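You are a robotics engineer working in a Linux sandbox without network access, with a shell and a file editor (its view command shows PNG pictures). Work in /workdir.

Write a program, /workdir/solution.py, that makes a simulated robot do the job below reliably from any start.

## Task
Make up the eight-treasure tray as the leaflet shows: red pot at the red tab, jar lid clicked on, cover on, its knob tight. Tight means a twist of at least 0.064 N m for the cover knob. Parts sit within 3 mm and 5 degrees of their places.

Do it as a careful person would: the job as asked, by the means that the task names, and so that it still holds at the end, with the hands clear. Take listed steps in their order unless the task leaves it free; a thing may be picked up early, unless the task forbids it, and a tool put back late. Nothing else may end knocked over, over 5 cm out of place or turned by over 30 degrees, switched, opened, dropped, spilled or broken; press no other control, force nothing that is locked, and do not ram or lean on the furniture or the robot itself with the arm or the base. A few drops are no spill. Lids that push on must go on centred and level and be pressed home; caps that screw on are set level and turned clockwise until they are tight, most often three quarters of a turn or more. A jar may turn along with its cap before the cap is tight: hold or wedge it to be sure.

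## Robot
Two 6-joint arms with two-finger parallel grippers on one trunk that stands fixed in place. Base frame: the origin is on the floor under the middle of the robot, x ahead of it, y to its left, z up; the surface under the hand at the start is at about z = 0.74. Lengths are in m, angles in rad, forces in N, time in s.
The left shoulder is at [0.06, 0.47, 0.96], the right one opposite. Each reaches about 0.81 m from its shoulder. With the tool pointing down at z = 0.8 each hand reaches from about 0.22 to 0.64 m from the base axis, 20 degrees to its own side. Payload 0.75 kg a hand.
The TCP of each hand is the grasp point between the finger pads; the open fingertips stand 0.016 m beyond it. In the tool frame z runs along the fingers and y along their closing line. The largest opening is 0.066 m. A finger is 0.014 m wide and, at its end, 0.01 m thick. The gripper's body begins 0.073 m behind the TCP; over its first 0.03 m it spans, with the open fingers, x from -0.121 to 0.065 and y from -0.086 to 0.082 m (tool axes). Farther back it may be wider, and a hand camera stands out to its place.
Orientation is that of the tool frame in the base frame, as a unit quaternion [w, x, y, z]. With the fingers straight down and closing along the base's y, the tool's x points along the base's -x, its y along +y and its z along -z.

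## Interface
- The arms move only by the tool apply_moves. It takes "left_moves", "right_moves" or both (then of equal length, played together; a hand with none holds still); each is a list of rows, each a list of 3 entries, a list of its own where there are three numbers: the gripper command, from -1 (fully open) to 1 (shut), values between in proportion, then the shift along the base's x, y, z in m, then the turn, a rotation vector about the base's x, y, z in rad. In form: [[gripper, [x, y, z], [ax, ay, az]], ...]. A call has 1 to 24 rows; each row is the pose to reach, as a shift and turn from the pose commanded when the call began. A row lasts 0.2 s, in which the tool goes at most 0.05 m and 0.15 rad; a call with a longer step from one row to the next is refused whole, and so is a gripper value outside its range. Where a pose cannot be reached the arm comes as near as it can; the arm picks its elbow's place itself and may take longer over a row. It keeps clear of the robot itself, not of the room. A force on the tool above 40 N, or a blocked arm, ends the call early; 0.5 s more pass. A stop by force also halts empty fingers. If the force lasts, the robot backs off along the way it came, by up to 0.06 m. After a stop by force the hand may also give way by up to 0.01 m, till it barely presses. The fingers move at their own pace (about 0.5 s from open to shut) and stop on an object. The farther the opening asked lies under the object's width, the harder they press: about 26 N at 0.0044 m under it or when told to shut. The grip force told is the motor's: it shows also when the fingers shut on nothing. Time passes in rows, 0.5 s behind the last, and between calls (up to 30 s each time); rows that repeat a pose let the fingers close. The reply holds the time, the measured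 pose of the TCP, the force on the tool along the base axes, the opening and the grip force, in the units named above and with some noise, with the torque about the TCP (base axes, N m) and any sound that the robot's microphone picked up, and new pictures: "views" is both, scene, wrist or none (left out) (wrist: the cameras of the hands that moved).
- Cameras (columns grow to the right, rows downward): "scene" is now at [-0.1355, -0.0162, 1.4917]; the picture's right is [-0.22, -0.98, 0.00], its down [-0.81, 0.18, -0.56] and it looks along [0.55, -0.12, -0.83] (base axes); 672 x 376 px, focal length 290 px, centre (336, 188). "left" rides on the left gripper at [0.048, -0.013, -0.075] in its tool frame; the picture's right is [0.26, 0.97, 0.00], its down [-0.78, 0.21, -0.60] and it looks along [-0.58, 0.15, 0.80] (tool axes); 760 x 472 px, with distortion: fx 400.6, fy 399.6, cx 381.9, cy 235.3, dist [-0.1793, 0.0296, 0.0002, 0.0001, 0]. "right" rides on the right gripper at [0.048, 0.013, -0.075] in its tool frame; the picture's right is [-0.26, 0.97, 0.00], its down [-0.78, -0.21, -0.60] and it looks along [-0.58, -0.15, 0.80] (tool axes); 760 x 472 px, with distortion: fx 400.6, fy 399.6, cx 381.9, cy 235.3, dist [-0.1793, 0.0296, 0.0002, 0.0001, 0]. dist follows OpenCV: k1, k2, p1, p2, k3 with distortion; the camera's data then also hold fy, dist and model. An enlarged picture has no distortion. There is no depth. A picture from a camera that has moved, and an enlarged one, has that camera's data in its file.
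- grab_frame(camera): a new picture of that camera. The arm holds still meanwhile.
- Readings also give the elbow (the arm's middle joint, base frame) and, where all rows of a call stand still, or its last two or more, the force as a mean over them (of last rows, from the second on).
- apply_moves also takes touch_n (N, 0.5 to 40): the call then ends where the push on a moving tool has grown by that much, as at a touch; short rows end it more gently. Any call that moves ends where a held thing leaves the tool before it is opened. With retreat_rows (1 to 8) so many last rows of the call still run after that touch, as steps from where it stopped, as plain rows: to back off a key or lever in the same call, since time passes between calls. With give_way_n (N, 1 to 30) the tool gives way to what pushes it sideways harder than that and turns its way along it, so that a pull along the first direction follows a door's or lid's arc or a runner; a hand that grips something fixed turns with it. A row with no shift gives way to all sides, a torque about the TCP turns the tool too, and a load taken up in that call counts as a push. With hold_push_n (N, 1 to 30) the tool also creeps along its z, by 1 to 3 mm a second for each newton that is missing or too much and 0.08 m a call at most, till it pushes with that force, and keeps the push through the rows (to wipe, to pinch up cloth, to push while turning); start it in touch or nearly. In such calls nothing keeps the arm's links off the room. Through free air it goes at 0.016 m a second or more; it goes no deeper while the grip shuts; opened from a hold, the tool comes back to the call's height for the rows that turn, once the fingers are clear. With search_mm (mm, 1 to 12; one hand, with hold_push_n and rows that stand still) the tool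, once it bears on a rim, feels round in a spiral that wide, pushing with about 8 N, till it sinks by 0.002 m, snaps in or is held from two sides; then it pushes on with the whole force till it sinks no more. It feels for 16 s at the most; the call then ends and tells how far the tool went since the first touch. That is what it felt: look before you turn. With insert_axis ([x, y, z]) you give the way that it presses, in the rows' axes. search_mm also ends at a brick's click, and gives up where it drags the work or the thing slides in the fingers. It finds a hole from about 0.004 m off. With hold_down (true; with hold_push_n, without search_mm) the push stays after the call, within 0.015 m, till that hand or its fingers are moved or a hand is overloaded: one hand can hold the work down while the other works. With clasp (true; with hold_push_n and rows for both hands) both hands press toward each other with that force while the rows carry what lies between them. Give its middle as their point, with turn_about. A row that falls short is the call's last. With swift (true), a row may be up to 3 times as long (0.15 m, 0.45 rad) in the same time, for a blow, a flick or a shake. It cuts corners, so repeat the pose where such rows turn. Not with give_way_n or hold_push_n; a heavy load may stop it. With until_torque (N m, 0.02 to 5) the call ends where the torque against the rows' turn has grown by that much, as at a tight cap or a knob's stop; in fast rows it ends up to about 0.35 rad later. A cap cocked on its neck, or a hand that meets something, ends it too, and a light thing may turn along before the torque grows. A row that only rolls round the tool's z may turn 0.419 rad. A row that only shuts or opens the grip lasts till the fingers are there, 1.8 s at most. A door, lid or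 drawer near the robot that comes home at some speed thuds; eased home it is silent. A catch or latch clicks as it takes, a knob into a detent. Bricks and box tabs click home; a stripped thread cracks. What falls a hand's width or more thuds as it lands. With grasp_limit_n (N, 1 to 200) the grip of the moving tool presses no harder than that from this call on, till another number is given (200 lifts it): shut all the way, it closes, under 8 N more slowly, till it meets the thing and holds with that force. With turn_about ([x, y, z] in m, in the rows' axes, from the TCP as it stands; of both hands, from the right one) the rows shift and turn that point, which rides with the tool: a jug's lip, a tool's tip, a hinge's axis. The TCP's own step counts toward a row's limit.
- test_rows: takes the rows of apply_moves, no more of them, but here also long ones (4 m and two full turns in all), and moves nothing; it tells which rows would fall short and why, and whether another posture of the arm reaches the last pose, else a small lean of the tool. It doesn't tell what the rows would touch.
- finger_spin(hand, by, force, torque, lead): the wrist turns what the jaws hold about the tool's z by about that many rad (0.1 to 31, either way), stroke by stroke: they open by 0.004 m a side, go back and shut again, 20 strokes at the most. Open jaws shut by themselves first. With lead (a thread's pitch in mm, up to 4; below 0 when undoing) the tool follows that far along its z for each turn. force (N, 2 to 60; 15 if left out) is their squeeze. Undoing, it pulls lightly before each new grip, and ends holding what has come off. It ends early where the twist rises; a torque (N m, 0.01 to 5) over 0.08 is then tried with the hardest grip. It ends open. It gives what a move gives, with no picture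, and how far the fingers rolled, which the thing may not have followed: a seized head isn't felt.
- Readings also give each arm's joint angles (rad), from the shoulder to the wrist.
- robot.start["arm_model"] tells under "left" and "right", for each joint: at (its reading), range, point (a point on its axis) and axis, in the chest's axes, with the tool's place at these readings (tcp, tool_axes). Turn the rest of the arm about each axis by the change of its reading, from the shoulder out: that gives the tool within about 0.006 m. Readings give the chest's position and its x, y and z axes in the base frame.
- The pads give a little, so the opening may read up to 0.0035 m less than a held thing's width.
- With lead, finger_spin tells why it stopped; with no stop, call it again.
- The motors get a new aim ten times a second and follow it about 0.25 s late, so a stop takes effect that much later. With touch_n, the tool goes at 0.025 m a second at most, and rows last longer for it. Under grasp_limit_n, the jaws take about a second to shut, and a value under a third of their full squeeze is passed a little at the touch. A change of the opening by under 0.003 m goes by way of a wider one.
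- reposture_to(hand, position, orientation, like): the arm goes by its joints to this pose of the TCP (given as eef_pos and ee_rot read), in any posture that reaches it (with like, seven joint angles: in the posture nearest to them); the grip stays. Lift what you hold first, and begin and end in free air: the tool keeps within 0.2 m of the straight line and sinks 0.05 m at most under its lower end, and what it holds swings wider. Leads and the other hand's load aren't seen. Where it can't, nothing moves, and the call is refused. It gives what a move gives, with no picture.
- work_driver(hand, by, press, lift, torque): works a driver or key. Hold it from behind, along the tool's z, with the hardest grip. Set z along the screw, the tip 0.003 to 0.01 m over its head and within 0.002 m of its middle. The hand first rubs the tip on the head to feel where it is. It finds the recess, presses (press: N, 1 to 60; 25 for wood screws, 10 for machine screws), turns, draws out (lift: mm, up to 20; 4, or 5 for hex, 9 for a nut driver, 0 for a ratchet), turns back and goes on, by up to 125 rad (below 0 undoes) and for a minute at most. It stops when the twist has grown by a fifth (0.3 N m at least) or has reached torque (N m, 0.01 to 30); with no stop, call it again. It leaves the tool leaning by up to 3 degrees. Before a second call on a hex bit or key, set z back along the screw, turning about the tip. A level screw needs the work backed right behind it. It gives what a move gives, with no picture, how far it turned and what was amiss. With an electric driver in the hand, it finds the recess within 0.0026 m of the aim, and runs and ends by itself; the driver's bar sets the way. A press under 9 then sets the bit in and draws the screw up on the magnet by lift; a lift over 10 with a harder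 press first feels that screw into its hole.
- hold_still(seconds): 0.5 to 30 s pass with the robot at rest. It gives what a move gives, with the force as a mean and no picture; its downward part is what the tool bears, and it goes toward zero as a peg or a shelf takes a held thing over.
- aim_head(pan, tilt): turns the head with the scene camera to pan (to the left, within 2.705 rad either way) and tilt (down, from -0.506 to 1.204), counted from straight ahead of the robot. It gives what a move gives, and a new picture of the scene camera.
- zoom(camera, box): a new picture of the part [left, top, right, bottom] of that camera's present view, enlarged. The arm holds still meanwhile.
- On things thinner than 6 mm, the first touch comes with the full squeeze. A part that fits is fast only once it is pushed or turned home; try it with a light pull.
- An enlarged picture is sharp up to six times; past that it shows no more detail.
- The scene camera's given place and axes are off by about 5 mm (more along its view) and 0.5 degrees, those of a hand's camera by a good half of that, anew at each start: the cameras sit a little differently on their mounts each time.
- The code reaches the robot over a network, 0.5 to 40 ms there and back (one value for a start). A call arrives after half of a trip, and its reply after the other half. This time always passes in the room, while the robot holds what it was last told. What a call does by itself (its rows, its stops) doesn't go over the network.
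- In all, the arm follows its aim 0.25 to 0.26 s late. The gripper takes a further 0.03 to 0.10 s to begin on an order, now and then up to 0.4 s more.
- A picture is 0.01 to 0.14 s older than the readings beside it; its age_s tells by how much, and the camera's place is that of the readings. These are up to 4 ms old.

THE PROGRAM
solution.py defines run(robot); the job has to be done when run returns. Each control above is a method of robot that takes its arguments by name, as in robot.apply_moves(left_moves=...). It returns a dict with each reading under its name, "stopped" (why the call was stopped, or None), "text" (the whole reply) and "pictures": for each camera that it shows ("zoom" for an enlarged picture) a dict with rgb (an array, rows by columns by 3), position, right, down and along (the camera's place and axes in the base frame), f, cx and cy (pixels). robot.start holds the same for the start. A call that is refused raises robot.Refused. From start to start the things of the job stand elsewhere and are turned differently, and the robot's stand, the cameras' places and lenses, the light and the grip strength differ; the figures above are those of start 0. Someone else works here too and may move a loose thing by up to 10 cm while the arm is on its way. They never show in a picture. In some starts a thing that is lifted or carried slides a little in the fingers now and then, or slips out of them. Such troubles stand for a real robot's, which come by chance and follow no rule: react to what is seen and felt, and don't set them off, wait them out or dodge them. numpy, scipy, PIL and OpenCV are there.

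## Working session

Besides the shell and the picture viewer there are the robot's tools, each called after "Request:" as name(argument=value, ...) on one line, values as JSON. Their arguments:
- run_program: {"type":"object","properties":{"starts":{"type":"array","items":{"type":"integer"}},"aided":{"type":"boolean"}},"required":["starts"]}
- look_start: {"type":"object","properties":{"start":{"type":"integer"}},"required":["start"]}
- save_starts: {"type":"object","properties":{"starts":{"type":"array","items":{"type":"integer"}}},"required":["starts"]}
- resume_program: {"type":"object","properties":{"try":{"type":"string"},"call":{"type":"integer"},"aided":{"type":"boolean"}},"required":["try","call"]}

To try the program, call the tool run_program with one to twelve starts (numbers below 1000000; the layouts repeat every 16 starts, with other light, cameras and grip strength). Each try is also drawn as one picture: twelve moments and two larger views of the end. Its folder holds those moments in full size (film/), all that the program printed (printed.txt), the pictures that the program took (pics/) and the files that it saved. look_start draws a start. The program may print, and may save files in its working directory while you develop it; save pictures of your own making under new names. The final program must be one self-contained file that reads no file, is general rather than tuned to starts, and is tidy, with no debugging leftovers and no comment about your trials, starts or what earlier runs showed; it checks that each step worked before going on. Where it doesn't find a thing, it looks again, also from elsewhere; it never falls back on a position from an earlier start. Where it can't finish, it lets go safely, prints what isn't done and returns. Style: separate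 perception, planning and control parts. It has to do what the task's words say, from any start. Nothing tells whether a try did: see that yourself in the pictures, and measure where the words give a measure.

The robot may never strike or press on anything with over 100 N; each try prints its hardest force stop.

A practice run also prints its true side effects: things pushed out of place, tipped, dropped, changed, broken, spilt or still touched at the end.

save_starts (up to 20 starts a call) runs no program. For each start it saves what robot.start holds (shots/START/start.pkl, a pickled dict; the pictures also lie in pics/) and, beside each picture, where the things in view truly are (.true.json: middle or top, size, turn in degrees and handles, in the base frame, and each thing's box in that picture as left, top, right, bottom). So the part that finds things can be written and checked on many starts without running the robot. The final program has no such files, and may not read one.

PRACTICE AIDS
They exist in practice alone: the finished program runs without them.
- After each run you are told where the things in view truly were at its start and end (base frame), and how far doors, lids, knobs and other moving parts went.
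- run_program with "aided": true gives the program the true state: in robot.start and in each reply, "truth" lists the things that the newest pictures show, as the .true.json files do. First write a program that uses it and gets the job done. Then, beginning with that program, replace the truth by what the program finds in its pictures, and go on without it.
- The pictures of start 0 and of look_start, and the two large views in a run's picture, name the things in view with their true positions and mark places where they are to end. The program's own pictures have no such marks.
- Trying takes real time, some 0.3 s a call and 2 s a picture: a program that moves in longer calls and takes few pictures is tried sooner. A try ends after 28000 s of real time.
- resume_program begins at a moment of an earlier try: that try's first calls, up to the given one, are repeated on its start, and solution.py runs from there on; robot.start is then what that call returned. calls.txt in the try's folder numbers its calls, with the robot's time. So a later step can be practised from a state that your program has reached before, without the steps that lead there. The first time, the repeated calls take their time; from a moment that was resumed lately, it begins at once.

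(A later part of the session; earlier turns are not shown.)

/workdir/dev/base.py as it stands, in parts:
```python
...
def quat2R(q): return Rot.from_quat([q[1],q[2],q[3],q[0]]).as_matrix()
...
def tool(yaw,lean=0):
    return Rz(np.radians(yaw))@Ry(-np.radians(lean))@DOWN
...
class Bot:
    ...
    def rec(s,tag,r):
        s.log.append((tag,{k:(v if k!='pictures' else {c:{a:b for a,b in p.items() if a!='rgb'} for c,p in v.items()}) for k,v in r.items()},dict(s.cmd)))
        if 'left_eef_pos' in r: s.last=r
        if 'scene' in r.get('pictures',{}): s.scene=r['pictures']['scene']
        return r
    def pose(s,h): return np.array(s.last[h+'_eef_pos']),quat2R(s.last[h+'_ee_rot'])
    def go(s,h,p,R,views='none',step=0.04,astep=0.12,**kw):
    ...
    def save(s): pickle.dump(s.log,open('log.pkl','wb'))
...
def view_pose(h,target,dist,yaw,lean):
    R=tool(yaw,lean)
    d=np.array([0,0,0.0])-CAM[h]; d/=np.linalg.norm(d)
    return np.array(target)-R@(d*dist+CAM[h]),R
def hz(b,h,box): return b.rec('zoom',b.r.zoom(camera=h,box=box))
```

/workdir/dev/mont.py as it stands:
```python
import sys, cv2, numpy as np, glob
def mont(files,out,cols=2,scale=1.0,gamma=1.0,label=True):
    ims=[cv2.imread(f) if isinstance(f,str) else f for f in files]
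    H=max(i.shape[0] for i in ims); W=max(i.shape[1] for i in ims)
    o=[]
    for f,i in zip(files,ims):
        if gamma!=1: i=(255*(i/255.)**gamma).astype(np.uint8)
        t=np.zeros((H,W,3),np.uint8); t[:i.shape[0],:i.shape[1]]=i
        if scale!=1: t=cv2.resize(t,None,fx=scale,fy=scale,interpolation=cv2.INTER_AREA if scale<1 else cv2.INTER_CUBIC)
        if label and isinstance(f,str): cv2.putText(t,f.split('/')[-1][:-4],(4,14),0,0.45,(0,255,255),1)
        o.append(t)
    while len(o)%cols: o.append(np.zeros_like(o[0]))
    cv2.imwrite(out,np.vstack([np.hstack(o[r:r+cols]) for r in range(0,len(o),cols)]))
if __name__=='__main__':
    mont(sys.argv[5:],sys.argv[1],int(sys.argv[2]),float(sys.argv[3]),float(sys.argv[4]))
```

View /workdir/tmp/a.png

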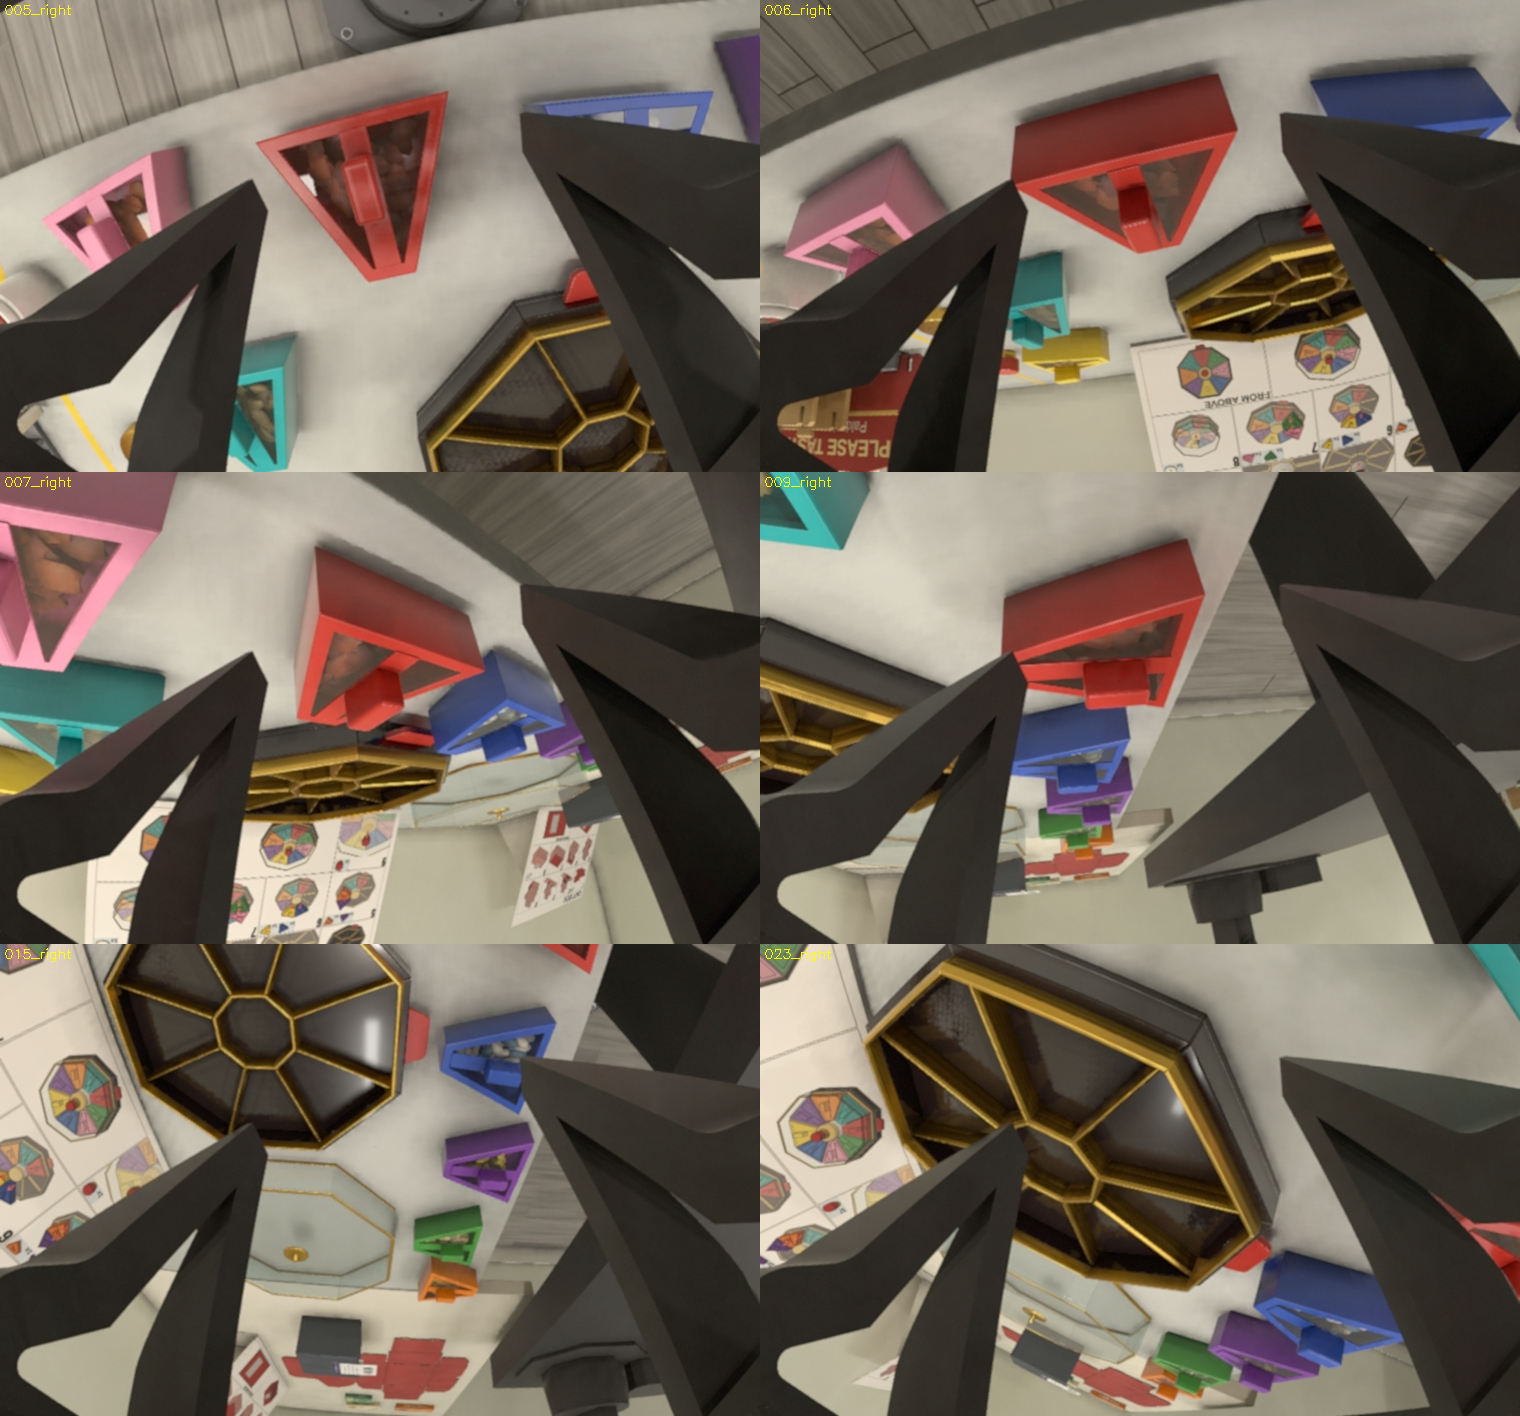

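View /workdir/tmp/b.png

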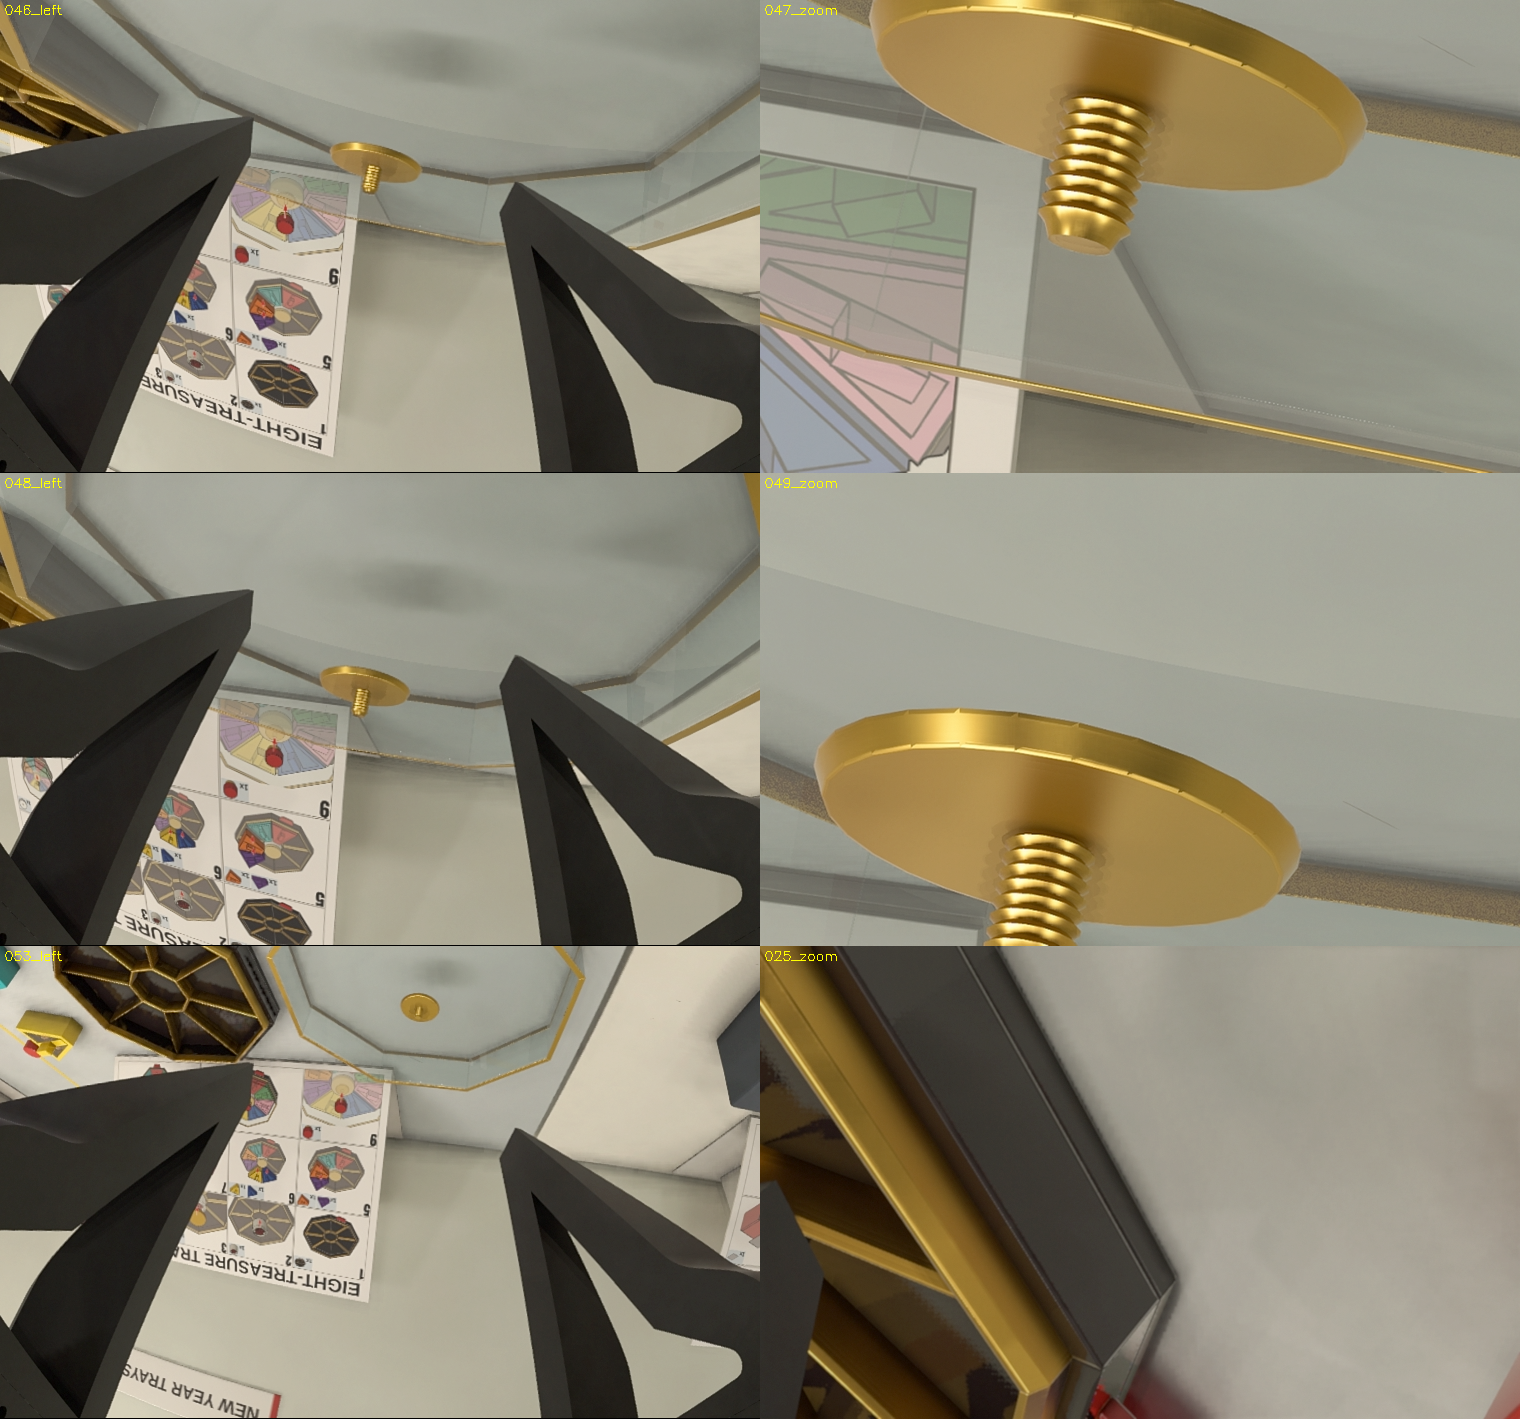

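```bash
cd /workdir; cat > dev/kin.py <<'EOF'
import numpy as np
from scipy.spatial.transform import Rotation as Rot
def rx(a):
    c,s=np.cos(a),np.sin(a); return np.array([[1,0,0],[0,c,-s],[0,s,c]])
def ry(a):
    c,s=np.cos(a),np.sin(a); return np.array([[c,0,s],[0,1,0],[-s,0,c]])
def rz(a):
    c,s=np.cos(a),np.sin(a); return np.array([[c,-s,0],[s,c,0],[0,0,1]])
L1,A1,L2,L3=np.hypot(.3,.06),np.arctan2(.06,.3),0.3,0.1997
CT=np.array([[0,0,1.],[0,1,0],[-1,0,0]])
SH={'left':np.array([.06,.47,.96]),'right':np.array([.06,-.47,.96])}
LO=np.array([-3.054,-1.815,0.035,-3.054,-1.833,-3.054]); HI=np.array([3.054,1.222,3.107,3.054,2.199,3.054])
def canon(h,q7):
    s=1 if h=='right' else -1
    return np.array([s*q7[0],q7[1],q7[3],s*q7[4],q7[5],s*q7[6]])
def fk(h,q):
    p=q[1]+q[2]-np.pi/2
    R=rz(q[0])@ry(p)@rx(q[3])@ry(q[4])@rx(q[5])@CT
    w=SH[h]+rz(q[0])@np.array([L1*np.sin(q[1]+A1)+L2*np.cos(p),0,L1*np.cos(q[1]+A1)-L2*np.sin(p)])
    return w+L3*R[:,2],R
def ik(h,p,R):
    w=np.asarray(p)-L3*R[:,2]-SH[h]
    d=np.linalg.norm(w)
    if d>L1+L2-1e-4: return None
    q0=np.arctan2(w[1],w[0]); el=np.arctan2(w[2],np.hypot(w[0],w[1]))
    a=np.arccos((L1**2+d*d-L2**2)/(2*L1*d)); b=np.arccos((L2**2+d*d-L1**2)/(2*L2*d))
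    q1=np.pi/2-(el+a)-A1; pit=b-el; q2=pit-q1+np.pi/2
    M=(rz(q0)@ry(pit)).T@R@CT.T
    q4=np.arccos(np.clip(M[0,0],-1,1)); q3=np.arctan2(M[1,0],-M[2,0]); q5=np.arctan2(M[0,1],M[0,2])
    return np.array([q0,q1,q2,q3,q4,q5])
EOF
python3 - <<'EOF'
import sys; sys.path.insert(0,'dev')
from kin import *; from base import quat2R
import pickle
np.set_printoptions(precision=4,suppress=True,linewidth=200)
L=pickle.load(open('runs/003_start0/log.pkl','rb'))
for tag,r,cmd in L:
    if tag.startswith('go') or tag=='start':
        h=tag[3:] if tag!='start' else 'left'
        q=canon(h,r[h+'_joint angles']); p,R=fk(h,q); Rm=quat2R(r[h+'_ee_rot'])
        print(h,(p-r[h+'_eef_pos'])*1e3,np.degrees(Rot.from_matrix(R@Rm.T).as_rotvec()), 'ik-q',ik(h,r[h+'_eef_pos'],Rm)-q,'q-cmd',q-ik(h,*cmd[h]))
EOF
```

```text
left [ 0.0766 -0.3566  0.1162] [-0.0926  0.0098  0.0006] ik-q [-0.0001 -0.0003  0.0009  0.0011  0.0006 -0.0002] q-cmd [ 0.0001  0.0003 -0.0009 -0.0011 -0.0006  0.0002]
left [-0.2767 -0.3215  0.0281] [ 0.05    0.0293 -0.0929] ik-q [ 0.0019  0.0003 -0.0002 -0.0008 -0.0008  0.0004] q-cmd [ 0.0001  0.0037 -0.0233 -0.012   0.022  -0.0019]
right [ 0.6897 -0.1997 -0.56  ] [ 0.019   0.0422 -0.0244] ik-q [ 0.0018 -0.0014  0.0002 -0.0008  0.0009  0.0014] q-cmd [ 0.0048 -0.0083  0.0066 -0.009   0.0041 -0.0022]
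right [ 0.5405 -0.0497  0.0004] [ 0.0046 -0.0154 -0.0668] ik-q [ 0.0009 -0.001   0.0015  0.0001 -0.0003 -0.0003] q-cmd [-0.0072  0.0077 -0.0134  0.019   0.0201 -0.0014]
right [-0.0561  0.2244 -0.5076] [-0.1535  0.0746 -0.0138] ik-q [-0.0004 -0.0022  0.0019 -0.0016 -0.0019  0.0023] q-cmd [-0.0041 -0.0056  0.0091 -0.0043  0.0011 -0.0194]
right [ 0.855  -0.103   0.2196] [ 0.0106 -0.1462  0.0392] ik-q [ 0.0012 -0.001   0.0021  0.0006 -0.0002  0.0022] q-cmd [-0.006  -0.0007  0.0021  0.0144  0.0211 -0.0065]
right [0.6476 0.2418 0.5523] [ 0.147  -0.0574  0.0013] ik-q [ 0.0011 -0.0002  0.0023 -0.0009  0.0005  0.0012] q-cmd [-0.0162  0.0207 -0.0354  0.021   0.0491 -0.0051]
right [0.4902 0.259  0.5199] [ 0.0123 -0.0335 -0.0214] ik-q [ 0.0003 -0.0011  0.0035  0.0003 -0.0019 -0.0001] q-cmd [-0.0032  0.0084 -0.004  -0.01   -0.     -0.0052]
left [ 0.6268 -0.0925 -0.5001] [0.0222 0.0383 0.1422] ik-q [-0.0001 -0.0017  0.0005  0.0005  0.0021  0.0009] q-cmd [ 0.0134  0.0083 -0.0102  0.0096  0.0402 -0.0207]
right [0.2944 0.6908 0.0702] [ 0.0774 -0.1115  0.1172] ik-q [-0.0008 -0.0009  0.0017  0.0006  0.0015  0.0012] q-cmd [-0.0052  0.0084 -0.004   0.019   0.012  -0.0074]
right [0.1239 0.4479 0.4537] [ 0.1477  0.0669 -0.0504] ik-q [ 0.0007 -0.0004  0.0022 -0.0026 -0.0006  0.0002] q-cmd [ 0.0038  0.0084 -0.018  -0.024   0.03    0.0036]
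```

```bash
cd /workdir; cat > dev/base2.py <<'EOF'
def jgo(b,h,p,R,views='none',quiet=False,**kw):
    q0=ik(h,*b.cmd[h]); q1=ik(h,p,R)
    if q1 is None or np.any(q1<LO+.03) or np.any(q1>HI-.03) or q1[4]<0.3:
        print('UNREACHABLE',h,np.round(p,3),q1); return None
    n=2
    while True:
        P=[fk(h,q0+(q1-q0)*(0.5-0.5*np.cos(np.pi*i/n))) for i in range(n+1)]
        if all(np.linalg.norm(a[0]-c[0])<0.045 and Rot.from_matrix(a[1]@c[1].T).magnitude()<0.135 for a,c in zip(P,P[1:])): break
        n+=1
    P=P[1:]
    while P:
        chunk,P=P[:20],P[20:]
        p0,R0=b.cmd[h]
        rows=[[b.grip[h],list(a-p0),list(Rot.from_matrix(A@R0.T).as_rotvec())] for a,A in chunk]
        r=b.r.apply_moves(**{h+'_moves':rows},views=views if not P else 'none',**kw)
        b.cmd[h]=chunk[-1]; b.rec('go_'+h,r)
        if r['stopped']: b.cmd[h]=b.pose(h); print(r['stopped']); break
    pm,Rm=b.pose(h)
    if not quiet: print(h,'cmd',np.round(p,4),'err mm',np.round((pm-p)*1e3,1),'deg',np.round(np.degrees(Rot.from_matrix(Rm@R.T).as_rotvec()),1),'F',r[h+'_contact_force'],'q',r[h+'_joint angles'],[k for k in r if 'reach' in k])
    return r
def ok(h,p,R):
    q1=ik(h,p,R)
    return not(q1 is None or np.any(q1<LO+.03) or np.any(q1>HI-.03) or q1[4]<0.3)
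def hop(b,h,p,R,views='none',z=0.93):
    if not ok(h,p,R): print('UNREACHABLE',h,np.round(p,3)); return None
    q,Q=b.cmd[h]
    if q[2]<z: b.go(h,[q[0],q[1],z],Q)
    if p[2]<z:
        jgo(b,h,np.array([p[0],p[1],z]),R,quiet=True)
        return b.go(h,p,R,views=views)
    return jgo(b,h,p,R,views=views)
EOF
cat > dev/e4.py <<'EOF'
def run(robot):
    b=Bot(robot)
    jgo(b,'left',np.array([0.33,0.42,1.0]),tool(0))
    def v(h,t,d,yaw,lean,z=None):
        p,R=view_pose(h,t,d,yaw,lean)
        if hop(b,h,p,R,views='wrist') and z: hz(b,h,z)
    red=[0.316,-0.135,0.775]
    for yaw,lean in ((110,15),(170,-10),(90,-20),(-60,10)):
        v('right',red,0.17,yaw,lean)
    T=[0.5135,-0.025,0.76]
    for d,yaw,lean in ((0.36,45,-10),(0.38,45,-20),(0.36,90,5),(0.22,45,20),(0.2,20,20)):
        v('right',T,d,yaw,lean)
    v('right',[0.40,-0.025,0.765],0.17,0,25,[250,100,510,262])
    v('right',[0.45,-0.06,0.765],0.15,90,10,[200,60,560,284])
    Z=[250,110,510,272]
    v('right',[0.342,-0.38,0.775],0.19,0,12,Z)
    v('right',[0.342,-0.38,0.775],0.19,-100,25,Z)
    v('right',[0.342,-0.38,0.775],0.19,0,-25,Z)
    v('right',[0.476,-0.346,0.75],0.2,-70,20,Z)
    v('right',[0.61,-0.359,0.755],0.2,0,30,[310,150,450,237])
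    v('right',[0.61,-0.359,0.755],0.2,20,-10,[310,150,450,237])
    p,R=view_pose('right',T,0.3,45,10)
    hop(b,'right',p,R,views='wrist')
    for ax in range(3):
        for sgn in (1,1,1,1,1,1,-1,-1,-1,-1,-1,-1):
            d=np.zeros(3); d[ax]=sgn*0.002
            b.go('right',b.cmd['right'][0]+d,R,views='wrist' if ax<3 else 'none')
    hop(b,'right',np.array([0.35,-0.5,1.0]),tool(0))
    C=[0.506,0.247,0.79]
    v('left',C,0.14,-20,0,[310,150,450,237])
    v('left',C,0.36,-20,-10)
    v('left',C,0.36,-90,-10)
    v('left',[0.42,0.18,0.755],0.2,-60,20,Z)
    v('left',[0.59,0.33,0.755],0.2,170,20,Z)
    for d,yaw,lean in ((0.36,-45,-10),(0.3,-70,15)):
        v('left',T,d,yaw,lean)
    hop(b,'left',np.array([0.33,0.42,1.0]),tool(0))
    b.save()
EOF
cat dev/base.py dev/kin.py dev/base2.py dev/e4.py > solution.py
```

```text
(no output)
```

Request:
run_program(starts=[0], aided=true)

```text
start 0: the program ran to its end; ended at 148 s after 107 calls; force stops 0; side effects: none; picture: runs/005_start0/film.png
truly, at the start (base frame, m): lacquer tray middle [0.505, -0.025, 0.755], turned -90.0 degrees; red snack pot middle [0.316, -0.135, 0.765], turned -88.0 degrees; teal snack pot middle [0.432, -0.239, 0.765], turned -85.0 degrees; orange snack pot middle [0.304, 0.333, 0.765], turned 84.0 degrees; purple snack pot middle [0.312, 0.098, 0.765], turned -92.0 degrees; yellow snack pot middle [0.578, -0.262, 0.765], turned 5.0 degrees; blue snack pot middle [0.33, -0.017, 0.765], turned -94.0 degrees; pink snack pot middle [0.315, -0.263, 0.765], turned -80.0 degrees; green snack pot middle [0.328, 0.225, 0.765], turned -88.0 degrees; seed jar middle [0.342, -0.38, 0.763], turned -100.0 degrees; tray cover middle [0.506, 0.247, 0.767], turned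 -91.0 degrees; jar lid middle [0.476, -0.346, 0.746], turned 91.0 degrees; cover knob middle [0.61, -0.359, 0.753], turned 167.0 degrees; side board middle [0.47, -0.57, 0.795], turned -90.0 degrees; sign board middle [0.554, -0.57, 0.813], turned -90.0 degrees; side board middle [0.512, -0.57, 0.795], turned -90.0 degrees
truly, at the end (base frame, m): lacquer tray middle [0.505, -0.025, 0.755], turned -90.0 degrees; red snack pot middle [0.316, -0.135, 0.765], turned -88.0 degrees; teal snack pot middle [0.432, -0.239, 0.765], turned -85.0 degrees; orange snack pot middle [0.304, 0.333, 0.765], turned 84.0 degrees; purple snack pot middle [0.312, 0.098, 0.765], turned -92.0 degrees; yellow snack pot middle [0.578, -0.262, 0.765], turned 5.0 degrees; blue snack pot middle [0.33, -0.017, 0.765], turned -94.0 degrees; pink snack pot middle [0.315, -0.263, 0.765], turned -80.0 degrees; green snack pot middle [0.328, 0.225, 0.765], turned -88.0 degrees; seed jar middle [0.342, -0.38, 0.763], turned -100.0 degrees; tray cover middle [0.506, 0.247, 0.767], turned -91.0 degrees; jar lid middle [0.476, -0.346, 0.746], turned 91.0 degrees; cover knob middle [0.61, -0.359, 0.753], turned 167.0 degrees; side board middle [0.47, -0.57, 0.795], turned -90.0 degrees; label rail middle [0.428, -0.57, 0.771], turned -90.0 degrees; cone shelf middle [0.331, -0.57, 0.757], turned -90.0 degrees
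truly, parts that move: gift box right inner wall turns from 90 (shut) to 0 (open) degrees: 0 at the start, 0 to 0 on the way, 0 at the end
one
right cmd [ 0.3925 -0.103   0.9209] err mm [-2.4 -1.5 -8.7] deg [-0.5  1.1 -0. ] F [1.4, 2.2, -1.1] q [0.836, 0.428, 0.0, 1.48, -0.002, 1.08, 0.052] None
right cmd [ 0.3925 -0.103   0.9189] err mm [-1.5 -0.5 -6.3] deg [-0.3  0.8 -0. ] F [2.6, 2.6, 0.3] q [0.836, 0.428, 0.0, 1.48, -0.002, 1.075, 0.052] None
right cmd [ 0.3925 -0.103   0.9169] err mm [-1.1 -0.1 -4.3] deg [-0.1  0.7 -0. ] F [1.7, 2.3, 0.3] q [0.836, 0.426, 0.0, 1.48, -0.002, 1.07, 0.052] None
right cmd [ 0.3925 -0.103   0.9149] err mm [-0.6  0.2 -2.8] deg [ 0.   0.4 -0. ] F [2.1, 2.0, 0.6] q [0.836, 0.426, 0.0, 1.482, -0.002, 1.065, 0.052] None
right cmd [ 0.3925 -0.103   0.9129] err mm [-1.  -0.3 -2.5] deg [ 0.   0.4 -0. ] F [2.0, 2.0, 0.0] q [0.836, 0.426, 0.0, 1.489, -0.002, 1.058, 0.052] None
right cmd [ 0.3925 -0.103   0.93  ] err mm [ -2.9  -2.3 -13.5] deg [-0.8  1.3 -0.1] F [0.6, 0.1, -1.4] q [0.836, 0.422, 0.0, 1.47, -0.002, 1.1, 0.052] None
right cmd [ 0.35 -0.5   1.  ] err mm [3.2 2.2 3.6] deg [ 0.3 -0.2  0.2] F [3.6, 0.2, 1.7] q [-0.099, -0.194, 0.0, 1.974, 0.009, 1.36, -0.106] []
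left cmd [0.4785 0.2493 0.8317] err mm [0.7 1.8 7.6] deg [-1.2 -0.   0.5] F [0.1, -0.7, 0.6] q [0.475, 0.553, 0.0, 1.522, 0.021, 1.058, 0.124] None
left cmd [0.4785 0.2493 0.93  ] err mm [-3.4  3.  -8.7] deg [-0.4  1.7  0.2] F [-0.7, 0.0, -3.2] q [0.475, 0.456, 0.0, 1.395, 0.021, 1.318, 0.122] None
left cmd [0.3961 0.2455 1.0366] err mm [ 2.8  2.3 -5.6] deg [0.2 1.6 0.4] F [0.7, -0.1, -2.2] q [0.555, 0.295, 0.0, 1.288, 0.051, 1.756, 0.216] []
left cmd [0.467  0.3498 1.0366] err mm [-2.6 -3.1  0.7] deg [-0.3  2.7  0.3] F [-3.0, 1.2, -1.7] q [0.363, 0.29, 0.0, 1.269, -0.143, 1.688, -1.216] []
left cmd [0.363  0.247  0.8211] err mm [-0.8  0.9  8.8] deg [-1.2  0.9 -0.4] F [0.5, -1.3, 1.1] q [0.531, 0.197, 0.0, 2.225, 0.452, 0.459, -0.901] None
UNREACHABLE left [0.678 0.331 0.821]
UNREACHABLE left [0.413 0.02  1.007]
left cmd [0.363 0.247 0.93 ] err mm [-5.3  2.8 -3.2] deg [-0.4  2.3 -0.4] F [1.2, -0.4, -1.8] q [0.532, -0.023, 0.0, 2.101, 0.272, 0.805, -0.679] None
left cmd [0.4325 0.1089 0.9001] err mm [2.  2.7 6.3] deg [-0.4  1.3  0. ] F [0.3, -1.0, 1.3] q [0.707, 0.482, 0.0, 1.426, 0.173, 1.025, -0.586] None
left cmd [0.4325 0.1089 0.93  ] err mm [ -1.7   3.6 -14. ] deg [ 0.8  2.9 -0.3] F [-0.1, 0.5, -2.0] q [0.709, 0.482, 0.0, 1.388, 0.168, 1.096, -0.576] None
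left cmd [0.33 0.42 1.  ] err mm [ 1.5 -2.1  5.3] deg [-1.1 -0.1 -0.7] F [3.1, -0.2, 0.6] q [0.176, -0.255, 0.0, 2.028, 0.019, 1.365, 0.159] []
```

```bash
cd /workdir; grep -c . runs/005_start0/printed.txt; grep UNRE runs/005_start0/printed.txt; python3 - <<'EOF'
import sys; sys.path.insert(0,'dev')
from kin import *; from base import quat2R
import pickle
np.set_printoptions(precision=1,suppress=True,linewidth=200)
L=pickle.load(open('runs/005_start0/log.pkl','rb'))
pq=None
for i,(tag,r,cmd) in enumerate(L):
    if tag=='go_right' and i>45:
        h='right'
        q=canon(h,r[h+'_joint angles']); qc=ik(h,*cmd[h])
        if pq is not None: print(i,'dcmd',(qc-pq[0])*1e3,'dq',(q-pq[1])*1e3,'err',(q-qc)*1e3,'dp',(np.array(r[h+'_eef_pos'])-cmd[h][0])*1e3)
        pq=qc,q
EOF
ls runs/005_start0/pics/*.png | xargs -n1 basename | tr '\n' ' '
```

```text
81
UNREACHABLE right [ 0.413 -0.07   1.007]
UNREACHABLE right [ 0.44 -0.04  1.04]
UNREACHABLE right [ 0.513 -0.343  0.805]
UNREACHABLE left [0.678 0.331 0.821]
UNREACHABLE left [0.413 0.02  1.007]
47 dcmd [   0.   168.2  129.6  -36.1 -279.1  110.4] dq [   0.  158.  126.  -37. -275.  115.] err [  3.2  -3.5 -11.6 -15.6  31.3   4.2] dp [ 0.5 -2.4  5.9]
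49 dcmd [   0.  -168.2 -129.6   36.1  279.1 -110.4] dq [   2. -132. -126.   30.  268. -103.] err [  5.2  32.7  -7.9 -21.7  20.2  11.6] dp [ -1.1  -3.8 -10.4]
50 dcmd [ -403.1   334.5  -612.7   319.7   339.9 -2059.2] dq [ -405.   300.  -598.   347.   318. -2065.] err [ 3.3 -1.8  6.7  5.6 -1.7  5.8] dp [-1.9  3.  -0.7]
51 dcmd [   0.    47.9  161.8    0.2 -209.6    4.5] dq [   0.   44.  152.    2. -204.    0.] err [ 3.3 -5.7 -3.1  7.4  3.9  1.3] dp [-0.3  3.3  4.4]
53 dcmd [   0.   -47.9 -161.8   -0.2  209.6   -4.5] dq [  -2.  -13. -159.    0.  206.   -5.] err [ 1.3 29.2 -0.3  7.6  0.3  0.8] dp [ -1.4   1.4 -15.3]
54 dcmd [ 612.6 -365.9  632.1   11.4 -613.6  181.4] dq [ 599. -375.  628.   12. -609.  164.] err [-12.2  20.1  -4.3   8.3   4.9 -16.6] dp [ 2.7 -3.6 -9.1]
55 dcmd [  0.   18.   30.8  -0.3 -48.8   0.6] dq [  1.   0.  39.   0. -56.   2.] err [-11.2   2.1   3.9   8.5  -2.3 -15.2] dp [ 2.6 -3.6 -1.9]
56 dcmd [-3.2  4.3 -7.   0.7  2.7 -3.5] dq [ 0.  0.  1.  0. -2.  0.] err [ -8.   -2.2  11.9   7.9  -7.  -11.7] dp [ 0.4 -3.5 -2.4]
57 dcmd [-3.2  4.3 -7.1  0.6  2.7 -3.5] dq [0. 0. 0. 0. 2. 0.] err [-4.8 -6.5 19.   7.2 -7.7 -8.2] dp [-1.8 -3.7 -2.2]
58 dcmd [-3.2  4.4 -7.1  0.6  2.7 -3.5] dq [ 0.  2. -7.  2.  2.  0.] err [-1.6 -8.9 19.1  8.6 -8.5 -4.7] dp [-3.1 -2.8 -1. ]
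59 dcmd [-3.2  4.4 -7.2  0.6  2.8 -3.4] dq [-1.  2. -5.  0.  3. -4.] err [  0.5 -11.3  21.3   7.9  -8.2  -5.3] dp [-4.3 -2.3 -0.6]
60 dcmd [-3.1  4.4 -7.3  0.6  2.8 -3.4] dq [ -2.   7. -14.   2.   5.  -3.] err [ 1.7 -8.7 14.6  9.3 -6.  -4.9] dp [-3.7 -1.2  0.1]
61 dcmd [-3.1  4.5 -7.3  0.6  2.9 -3.4] dq [-7.  3. -5.  0.  4. -5.] err [ -2.2 -10.2  16.9   8.7  -4.9  -6.5] dp [-2.8 -2.1 -0. ]
62 dcmd [ 3.1 -4.5  7.3 -0.6 -2.9  3.4] dq [ 0.  0. -2.  0.  0.  0.] err [-5.3 -5.7  7.6  9.3 -2.  -9.9] dp [-0.5 -2.2  0.1]
63 dcmd [ 3.1 -4.4  7.3 -0.6 -2.8  3.4] dq [ 0.  0.  2.  0. -2.  0.] err [ -8.5  -1.3   2.3   9.9  -1.2 -13.3] dp [ 1.6 -2.  -0. ]
64 dcmd [ 3.2 -4.4  7.2 -0.6 -2.8  3.4] dq [ 0.  0.  7.  0. -3.  0.] err [-11.6   3.1   2.1  10.6  -1.5 -16.7] dp [ 2.3 -3.5 -2.6]
65 dcmd [ 3.2 -4.4  7.1 -0.6 -2.7  3.5] dq [ 2.  0.  5.  0. -2.  3.] err [-12.8   7.5  -0.   11.2  -0.7 -17.2] dp [ 3.  -3.6 -3.5]
66 dcmd [ 3.2 -4.3  7.1 -0.6 -2.7  3.5] dq [ 3.  0.  9.  0. -4.  4.] err [-13.   11.8   1.9  11.9  -2.  -16.7] dp [ 2.5 -3.4 -6.1]
67 dcmd [ 3.2 -4.3  7.  -0.7 -2.7  3.5] dq [4. 0. 2. 0. 0. 3.] err [-12.2  16.1  -3.1  12.5   0.7 -17.2] dp [ 3.  -3.4 -6.7]
68 dcmd [ 2.9  4.8 -7.8 -0.6  3.   3.1] dq [1. 0. 0. 0. 0. 2.] err [-14.1  11.3   4.7  13.1  -2.4 -18.3] dp [ 2.3 -4.6 -6.8]
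69 dcmd [ 2.9  4.8 -7.9 -0.6  3.1  3.1] dq [ 4.  0.  0. -2.  0.  5.] err [-13.    6.5  12.5  11.6  -5.4 -16.4] dp [ 1.  -5.3 -6.6]
70 dcmd [ 2.9  4.8 -7.9 -0.5  3.1  3. ] dq [ 0.  0. -6.  0.  2.  0.] err [-15.9   1.7  14.5  12.2  -6.5 -19.4] dp [ 1.9 -6.5 -4.7]
71 dcmd [ 2.8  4.9 -8.  -0.5  3.2  3. ] dq [ 7.  0. -7.  0.  2.  7.] err [-11.7  -3.2  15.5  12.7  -7.7 -15.4] dp [ 1.  -5.6 -3. ]
72 dcmd [ 2.8  4.9 -8.1 -0.5  3.2  3. ] dq [ 2.  0. -7. -2.  5.  2.] err [-12.5  -8.1  16.5  11.3  -5.9 -16.4] dp [ 1.3 -5.6 -0.6]
73 dcmd [ 2.8  4.9 -8.1 -0.5  3.2  3. ] dq [ 1.  5. -8.  0.  2.  2.] err [-14.3  -8.   16.6  11.8  -7.1 -17.4] dp [ 1.6 -5.7 -0.6]
74 dcmd [-2.8 -4.9  8.1  0.5 -3.2 -3. ] dq [0. 0. 0. 0. 0. 0.] err [-11.5  -3.1   8.5  11.3  -3.9 -14.4] dp [ 1.5 -3.7 -0.6]
75 dcmd [-2.8 -4.9  8.1  0.5 -3.2 -3. ] dq [ 0.  0.  1.  0. -2.  1.] err [ -8.7   1.8   1.5  10.7  -2.7 -10.4] dp [ 1.6 -1.6 -0.9]
76 dcmd [-2.8 -4.9  8.   0.5 -3.2 -3. ] dq [ 0.  0.  6.  0. -2.  0.] err [-5.9  6.7 -0.5 10.2 -1.5 -7.4] dp [ 0.6 -1.  -2.7]
77 dcmd [-2.9 -4.8  7.9  0.5 -3.1 -3. ] dq [ 0. -1. 10.  0. -5.  0.] err [-3.  10.5  1.5  9.6 -3.4 -4.4] dp [-0.8 -0.4 -5.7]
78 dcmd [-2.9 -4.8  7.9  0.6 -3.1 -3.1] dq [-1.  0.  5.  0. -2. -3.] err [-1.1 15.3 -1.3  9.1 -2.4 -4.3] dp [-1.2  0.2 -7.3]
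79 dcmd [-2.9 -4.8  7.8  0.6 -3.  -3.1] dq [-2. -2.  7.  0. -1. -2.] err [-0.2 18.1 -2.1  8.5 -0.3 -3.2] dp [-1.4  0.4 -8.4]
80 dcmd [ 0.  -2.2 -3.4  0.   5.7 -0.1] dq [ 0. -4.  2.  0.  0. -2.] err [-0.2 16.4  3.3  8.5 -6.  -5.1] dp [-1.5  0.1 -8.9]
81 dcmd [ 0.  -2.2 -3.5  0.   5.7 -0.1] dq [0. 0. 0. 0. 7. 0.] err [-0.2 18.6  6.8  8.5 -4.6 -5.1] dp [ -2.4  -1.3 -10.8]
82 dcmd [ 0.  -2.2 -3.5  0.   5.7 -0.1] dq [ 0. -5.  0.  0.  1.  0.] err [-0.2 15.7 10.3  8.4 -9.3 -5. ] dp [ -2.5  -1.2 -10.9]
83 dcmd [ 0.  -2.1 -3.6  0.   5.7 -0.1] dq [ 0. -2.  0.  0.  7.  0.] err [-0.2 15.9 13.8  8.4 -8.  -4.9] dp [ -3.   -1.8 -12. ]
84 dcmd [ 0.  -2.1 -3.6  0.   5.7 -0.1] dq [ 0.  0. -5.  0.  9.  0.] err [-0.2 18.  12.5  8.4 -4.7 -4.9] dp [ -3.4  -2.5 -12.5]
85 dcmd [ 0.  -2.1 -3.7  0.   5.7 -0.1] dq [ 0. -1. -2.  0.  5.  0.] err [-0.2 19.  14.1  8.3 -5.5 -4.8] dp [ -3.3  -2.4 -13.4]
86 dcmd [ 0.   2.1  3.7 -0.  -5.7  0.1] dq [ 0.  0.  0.  0. -1.  0.] err [-0.2 17.  10.5  8.4 -0.7 -4.9] dp [ -3.1  -2.2 -11.1]
87 dcmd [ 0.   2.1  3.6 -0.  -5.7  0.1] dq [-2.  0.  0.  0. -6.  0.] err [-2.2 14.9  6.8  8.4 -1.  -4.9] dp [-2.4 -1.5 -8.7]
88 dcmd [ 0.   2.1  3.6 -0.  -5.7  0.1] dq [ 0.  0.  0.  0. -5.  0.] err [-2.2 12.7  3.3  8.4 -0.3 -5. ] dp [-1.5 -0.5 -6.3]
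89 dcmd [ 0.   2.2  3.5 -0.  -5.7  0.1] dq [ 0. -2.  0.  0. -5.  0.] err [-2.2  8.6 -0.2  8.5  0.4 -5.1] dp [-1.1 -0.1 -4.3]
90 dcmd [ 0.   2.2  3.5 -0.  -5.7  0.1] dq [ 0.  0.  2.  0. -5.  0.] err [-2.2  6.4 -1.7  8.5  1.  -5.1] dp [-0.6  0.2 -2.8]
91 dcmd [ 0.   2.2  3.4 -0.  -5.7  0.1] dq [ 0.  0.  7.  0. -7.  0.] err [-2.2  4.1  1.9  8.5 -0.3 -5.2] dp [-1.  -0.3 -2.5]
92 dcmd [  0.  -18.  -30.8   0.3  48.8  -0.6] dq [  0.  -4. -19.   0.  42.   0.] err [-2.2 18.1 13.7  8.3 -7.1 -4.6] dp [ -2.9  -2.3 -13.5]
93 dcmd [-941.3 -604.7  537.9   10.3  241.1 -159.7] dq [-935. -616.  504.   11.  260. -158.] err [  4.1   6.8 -20.3   9.   11.8  -2.9] dp [3.2 2.2 3.6]
000_left.png 000_right.png 000_scene.png 005_right.png 009_right.png 013_right.png 018_right.png 022_right.png 025_right.png 028_right.png 032_right.png 033_zoom.png 037_right.png 039_zoom.png 043_right.png 044_zoom.png 049_right.png 050_zoom.png 055_right.png 056_zoom.png 060_right.png 061_zoom.png 065_right.png 066_zoom.png 069_right.png 071_right.png 072_right.png 073_right.png 074_right.png 075_right.png 076_right.png 077_right.png 078_right.png 080_right.png 081_right.png 082_right.png 083_right.png 084_right.png 085_right.png 086_right.png 087_right.png 089_right.png 090_right.png 091_right.png 092_right.png 093_right.png 094_right.png 095_right.png 096_right.png 098_right.png 099_right.png 100_right.png 101_right.png 102_right.png 103_right.png 104_right.png 105_right.png 106_right.png 108_right.png 109_right.png 110_right.png 115_left.png 116_zoom.png 118_left.png 119_left.png 122_left.png 123_zoom.png 126_left.png 
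```

```bash
cd /workdir; P=runs/005_start0/pics; python3 dev/mont.py tmp/a.png 2 1 0.8 $P/{005_right,009_right,013_right,018_right,022_right,028_right,033_zoom,039_zoom}.png;  python3 dev/mont.py tmp/b.png 2 1 0.8 $P/{044_zoom,050_zoom,056_zoom,061_zoom,066_zoom,116_zoom,119_left,123_zoom}.png
```

```text
(no output)
```

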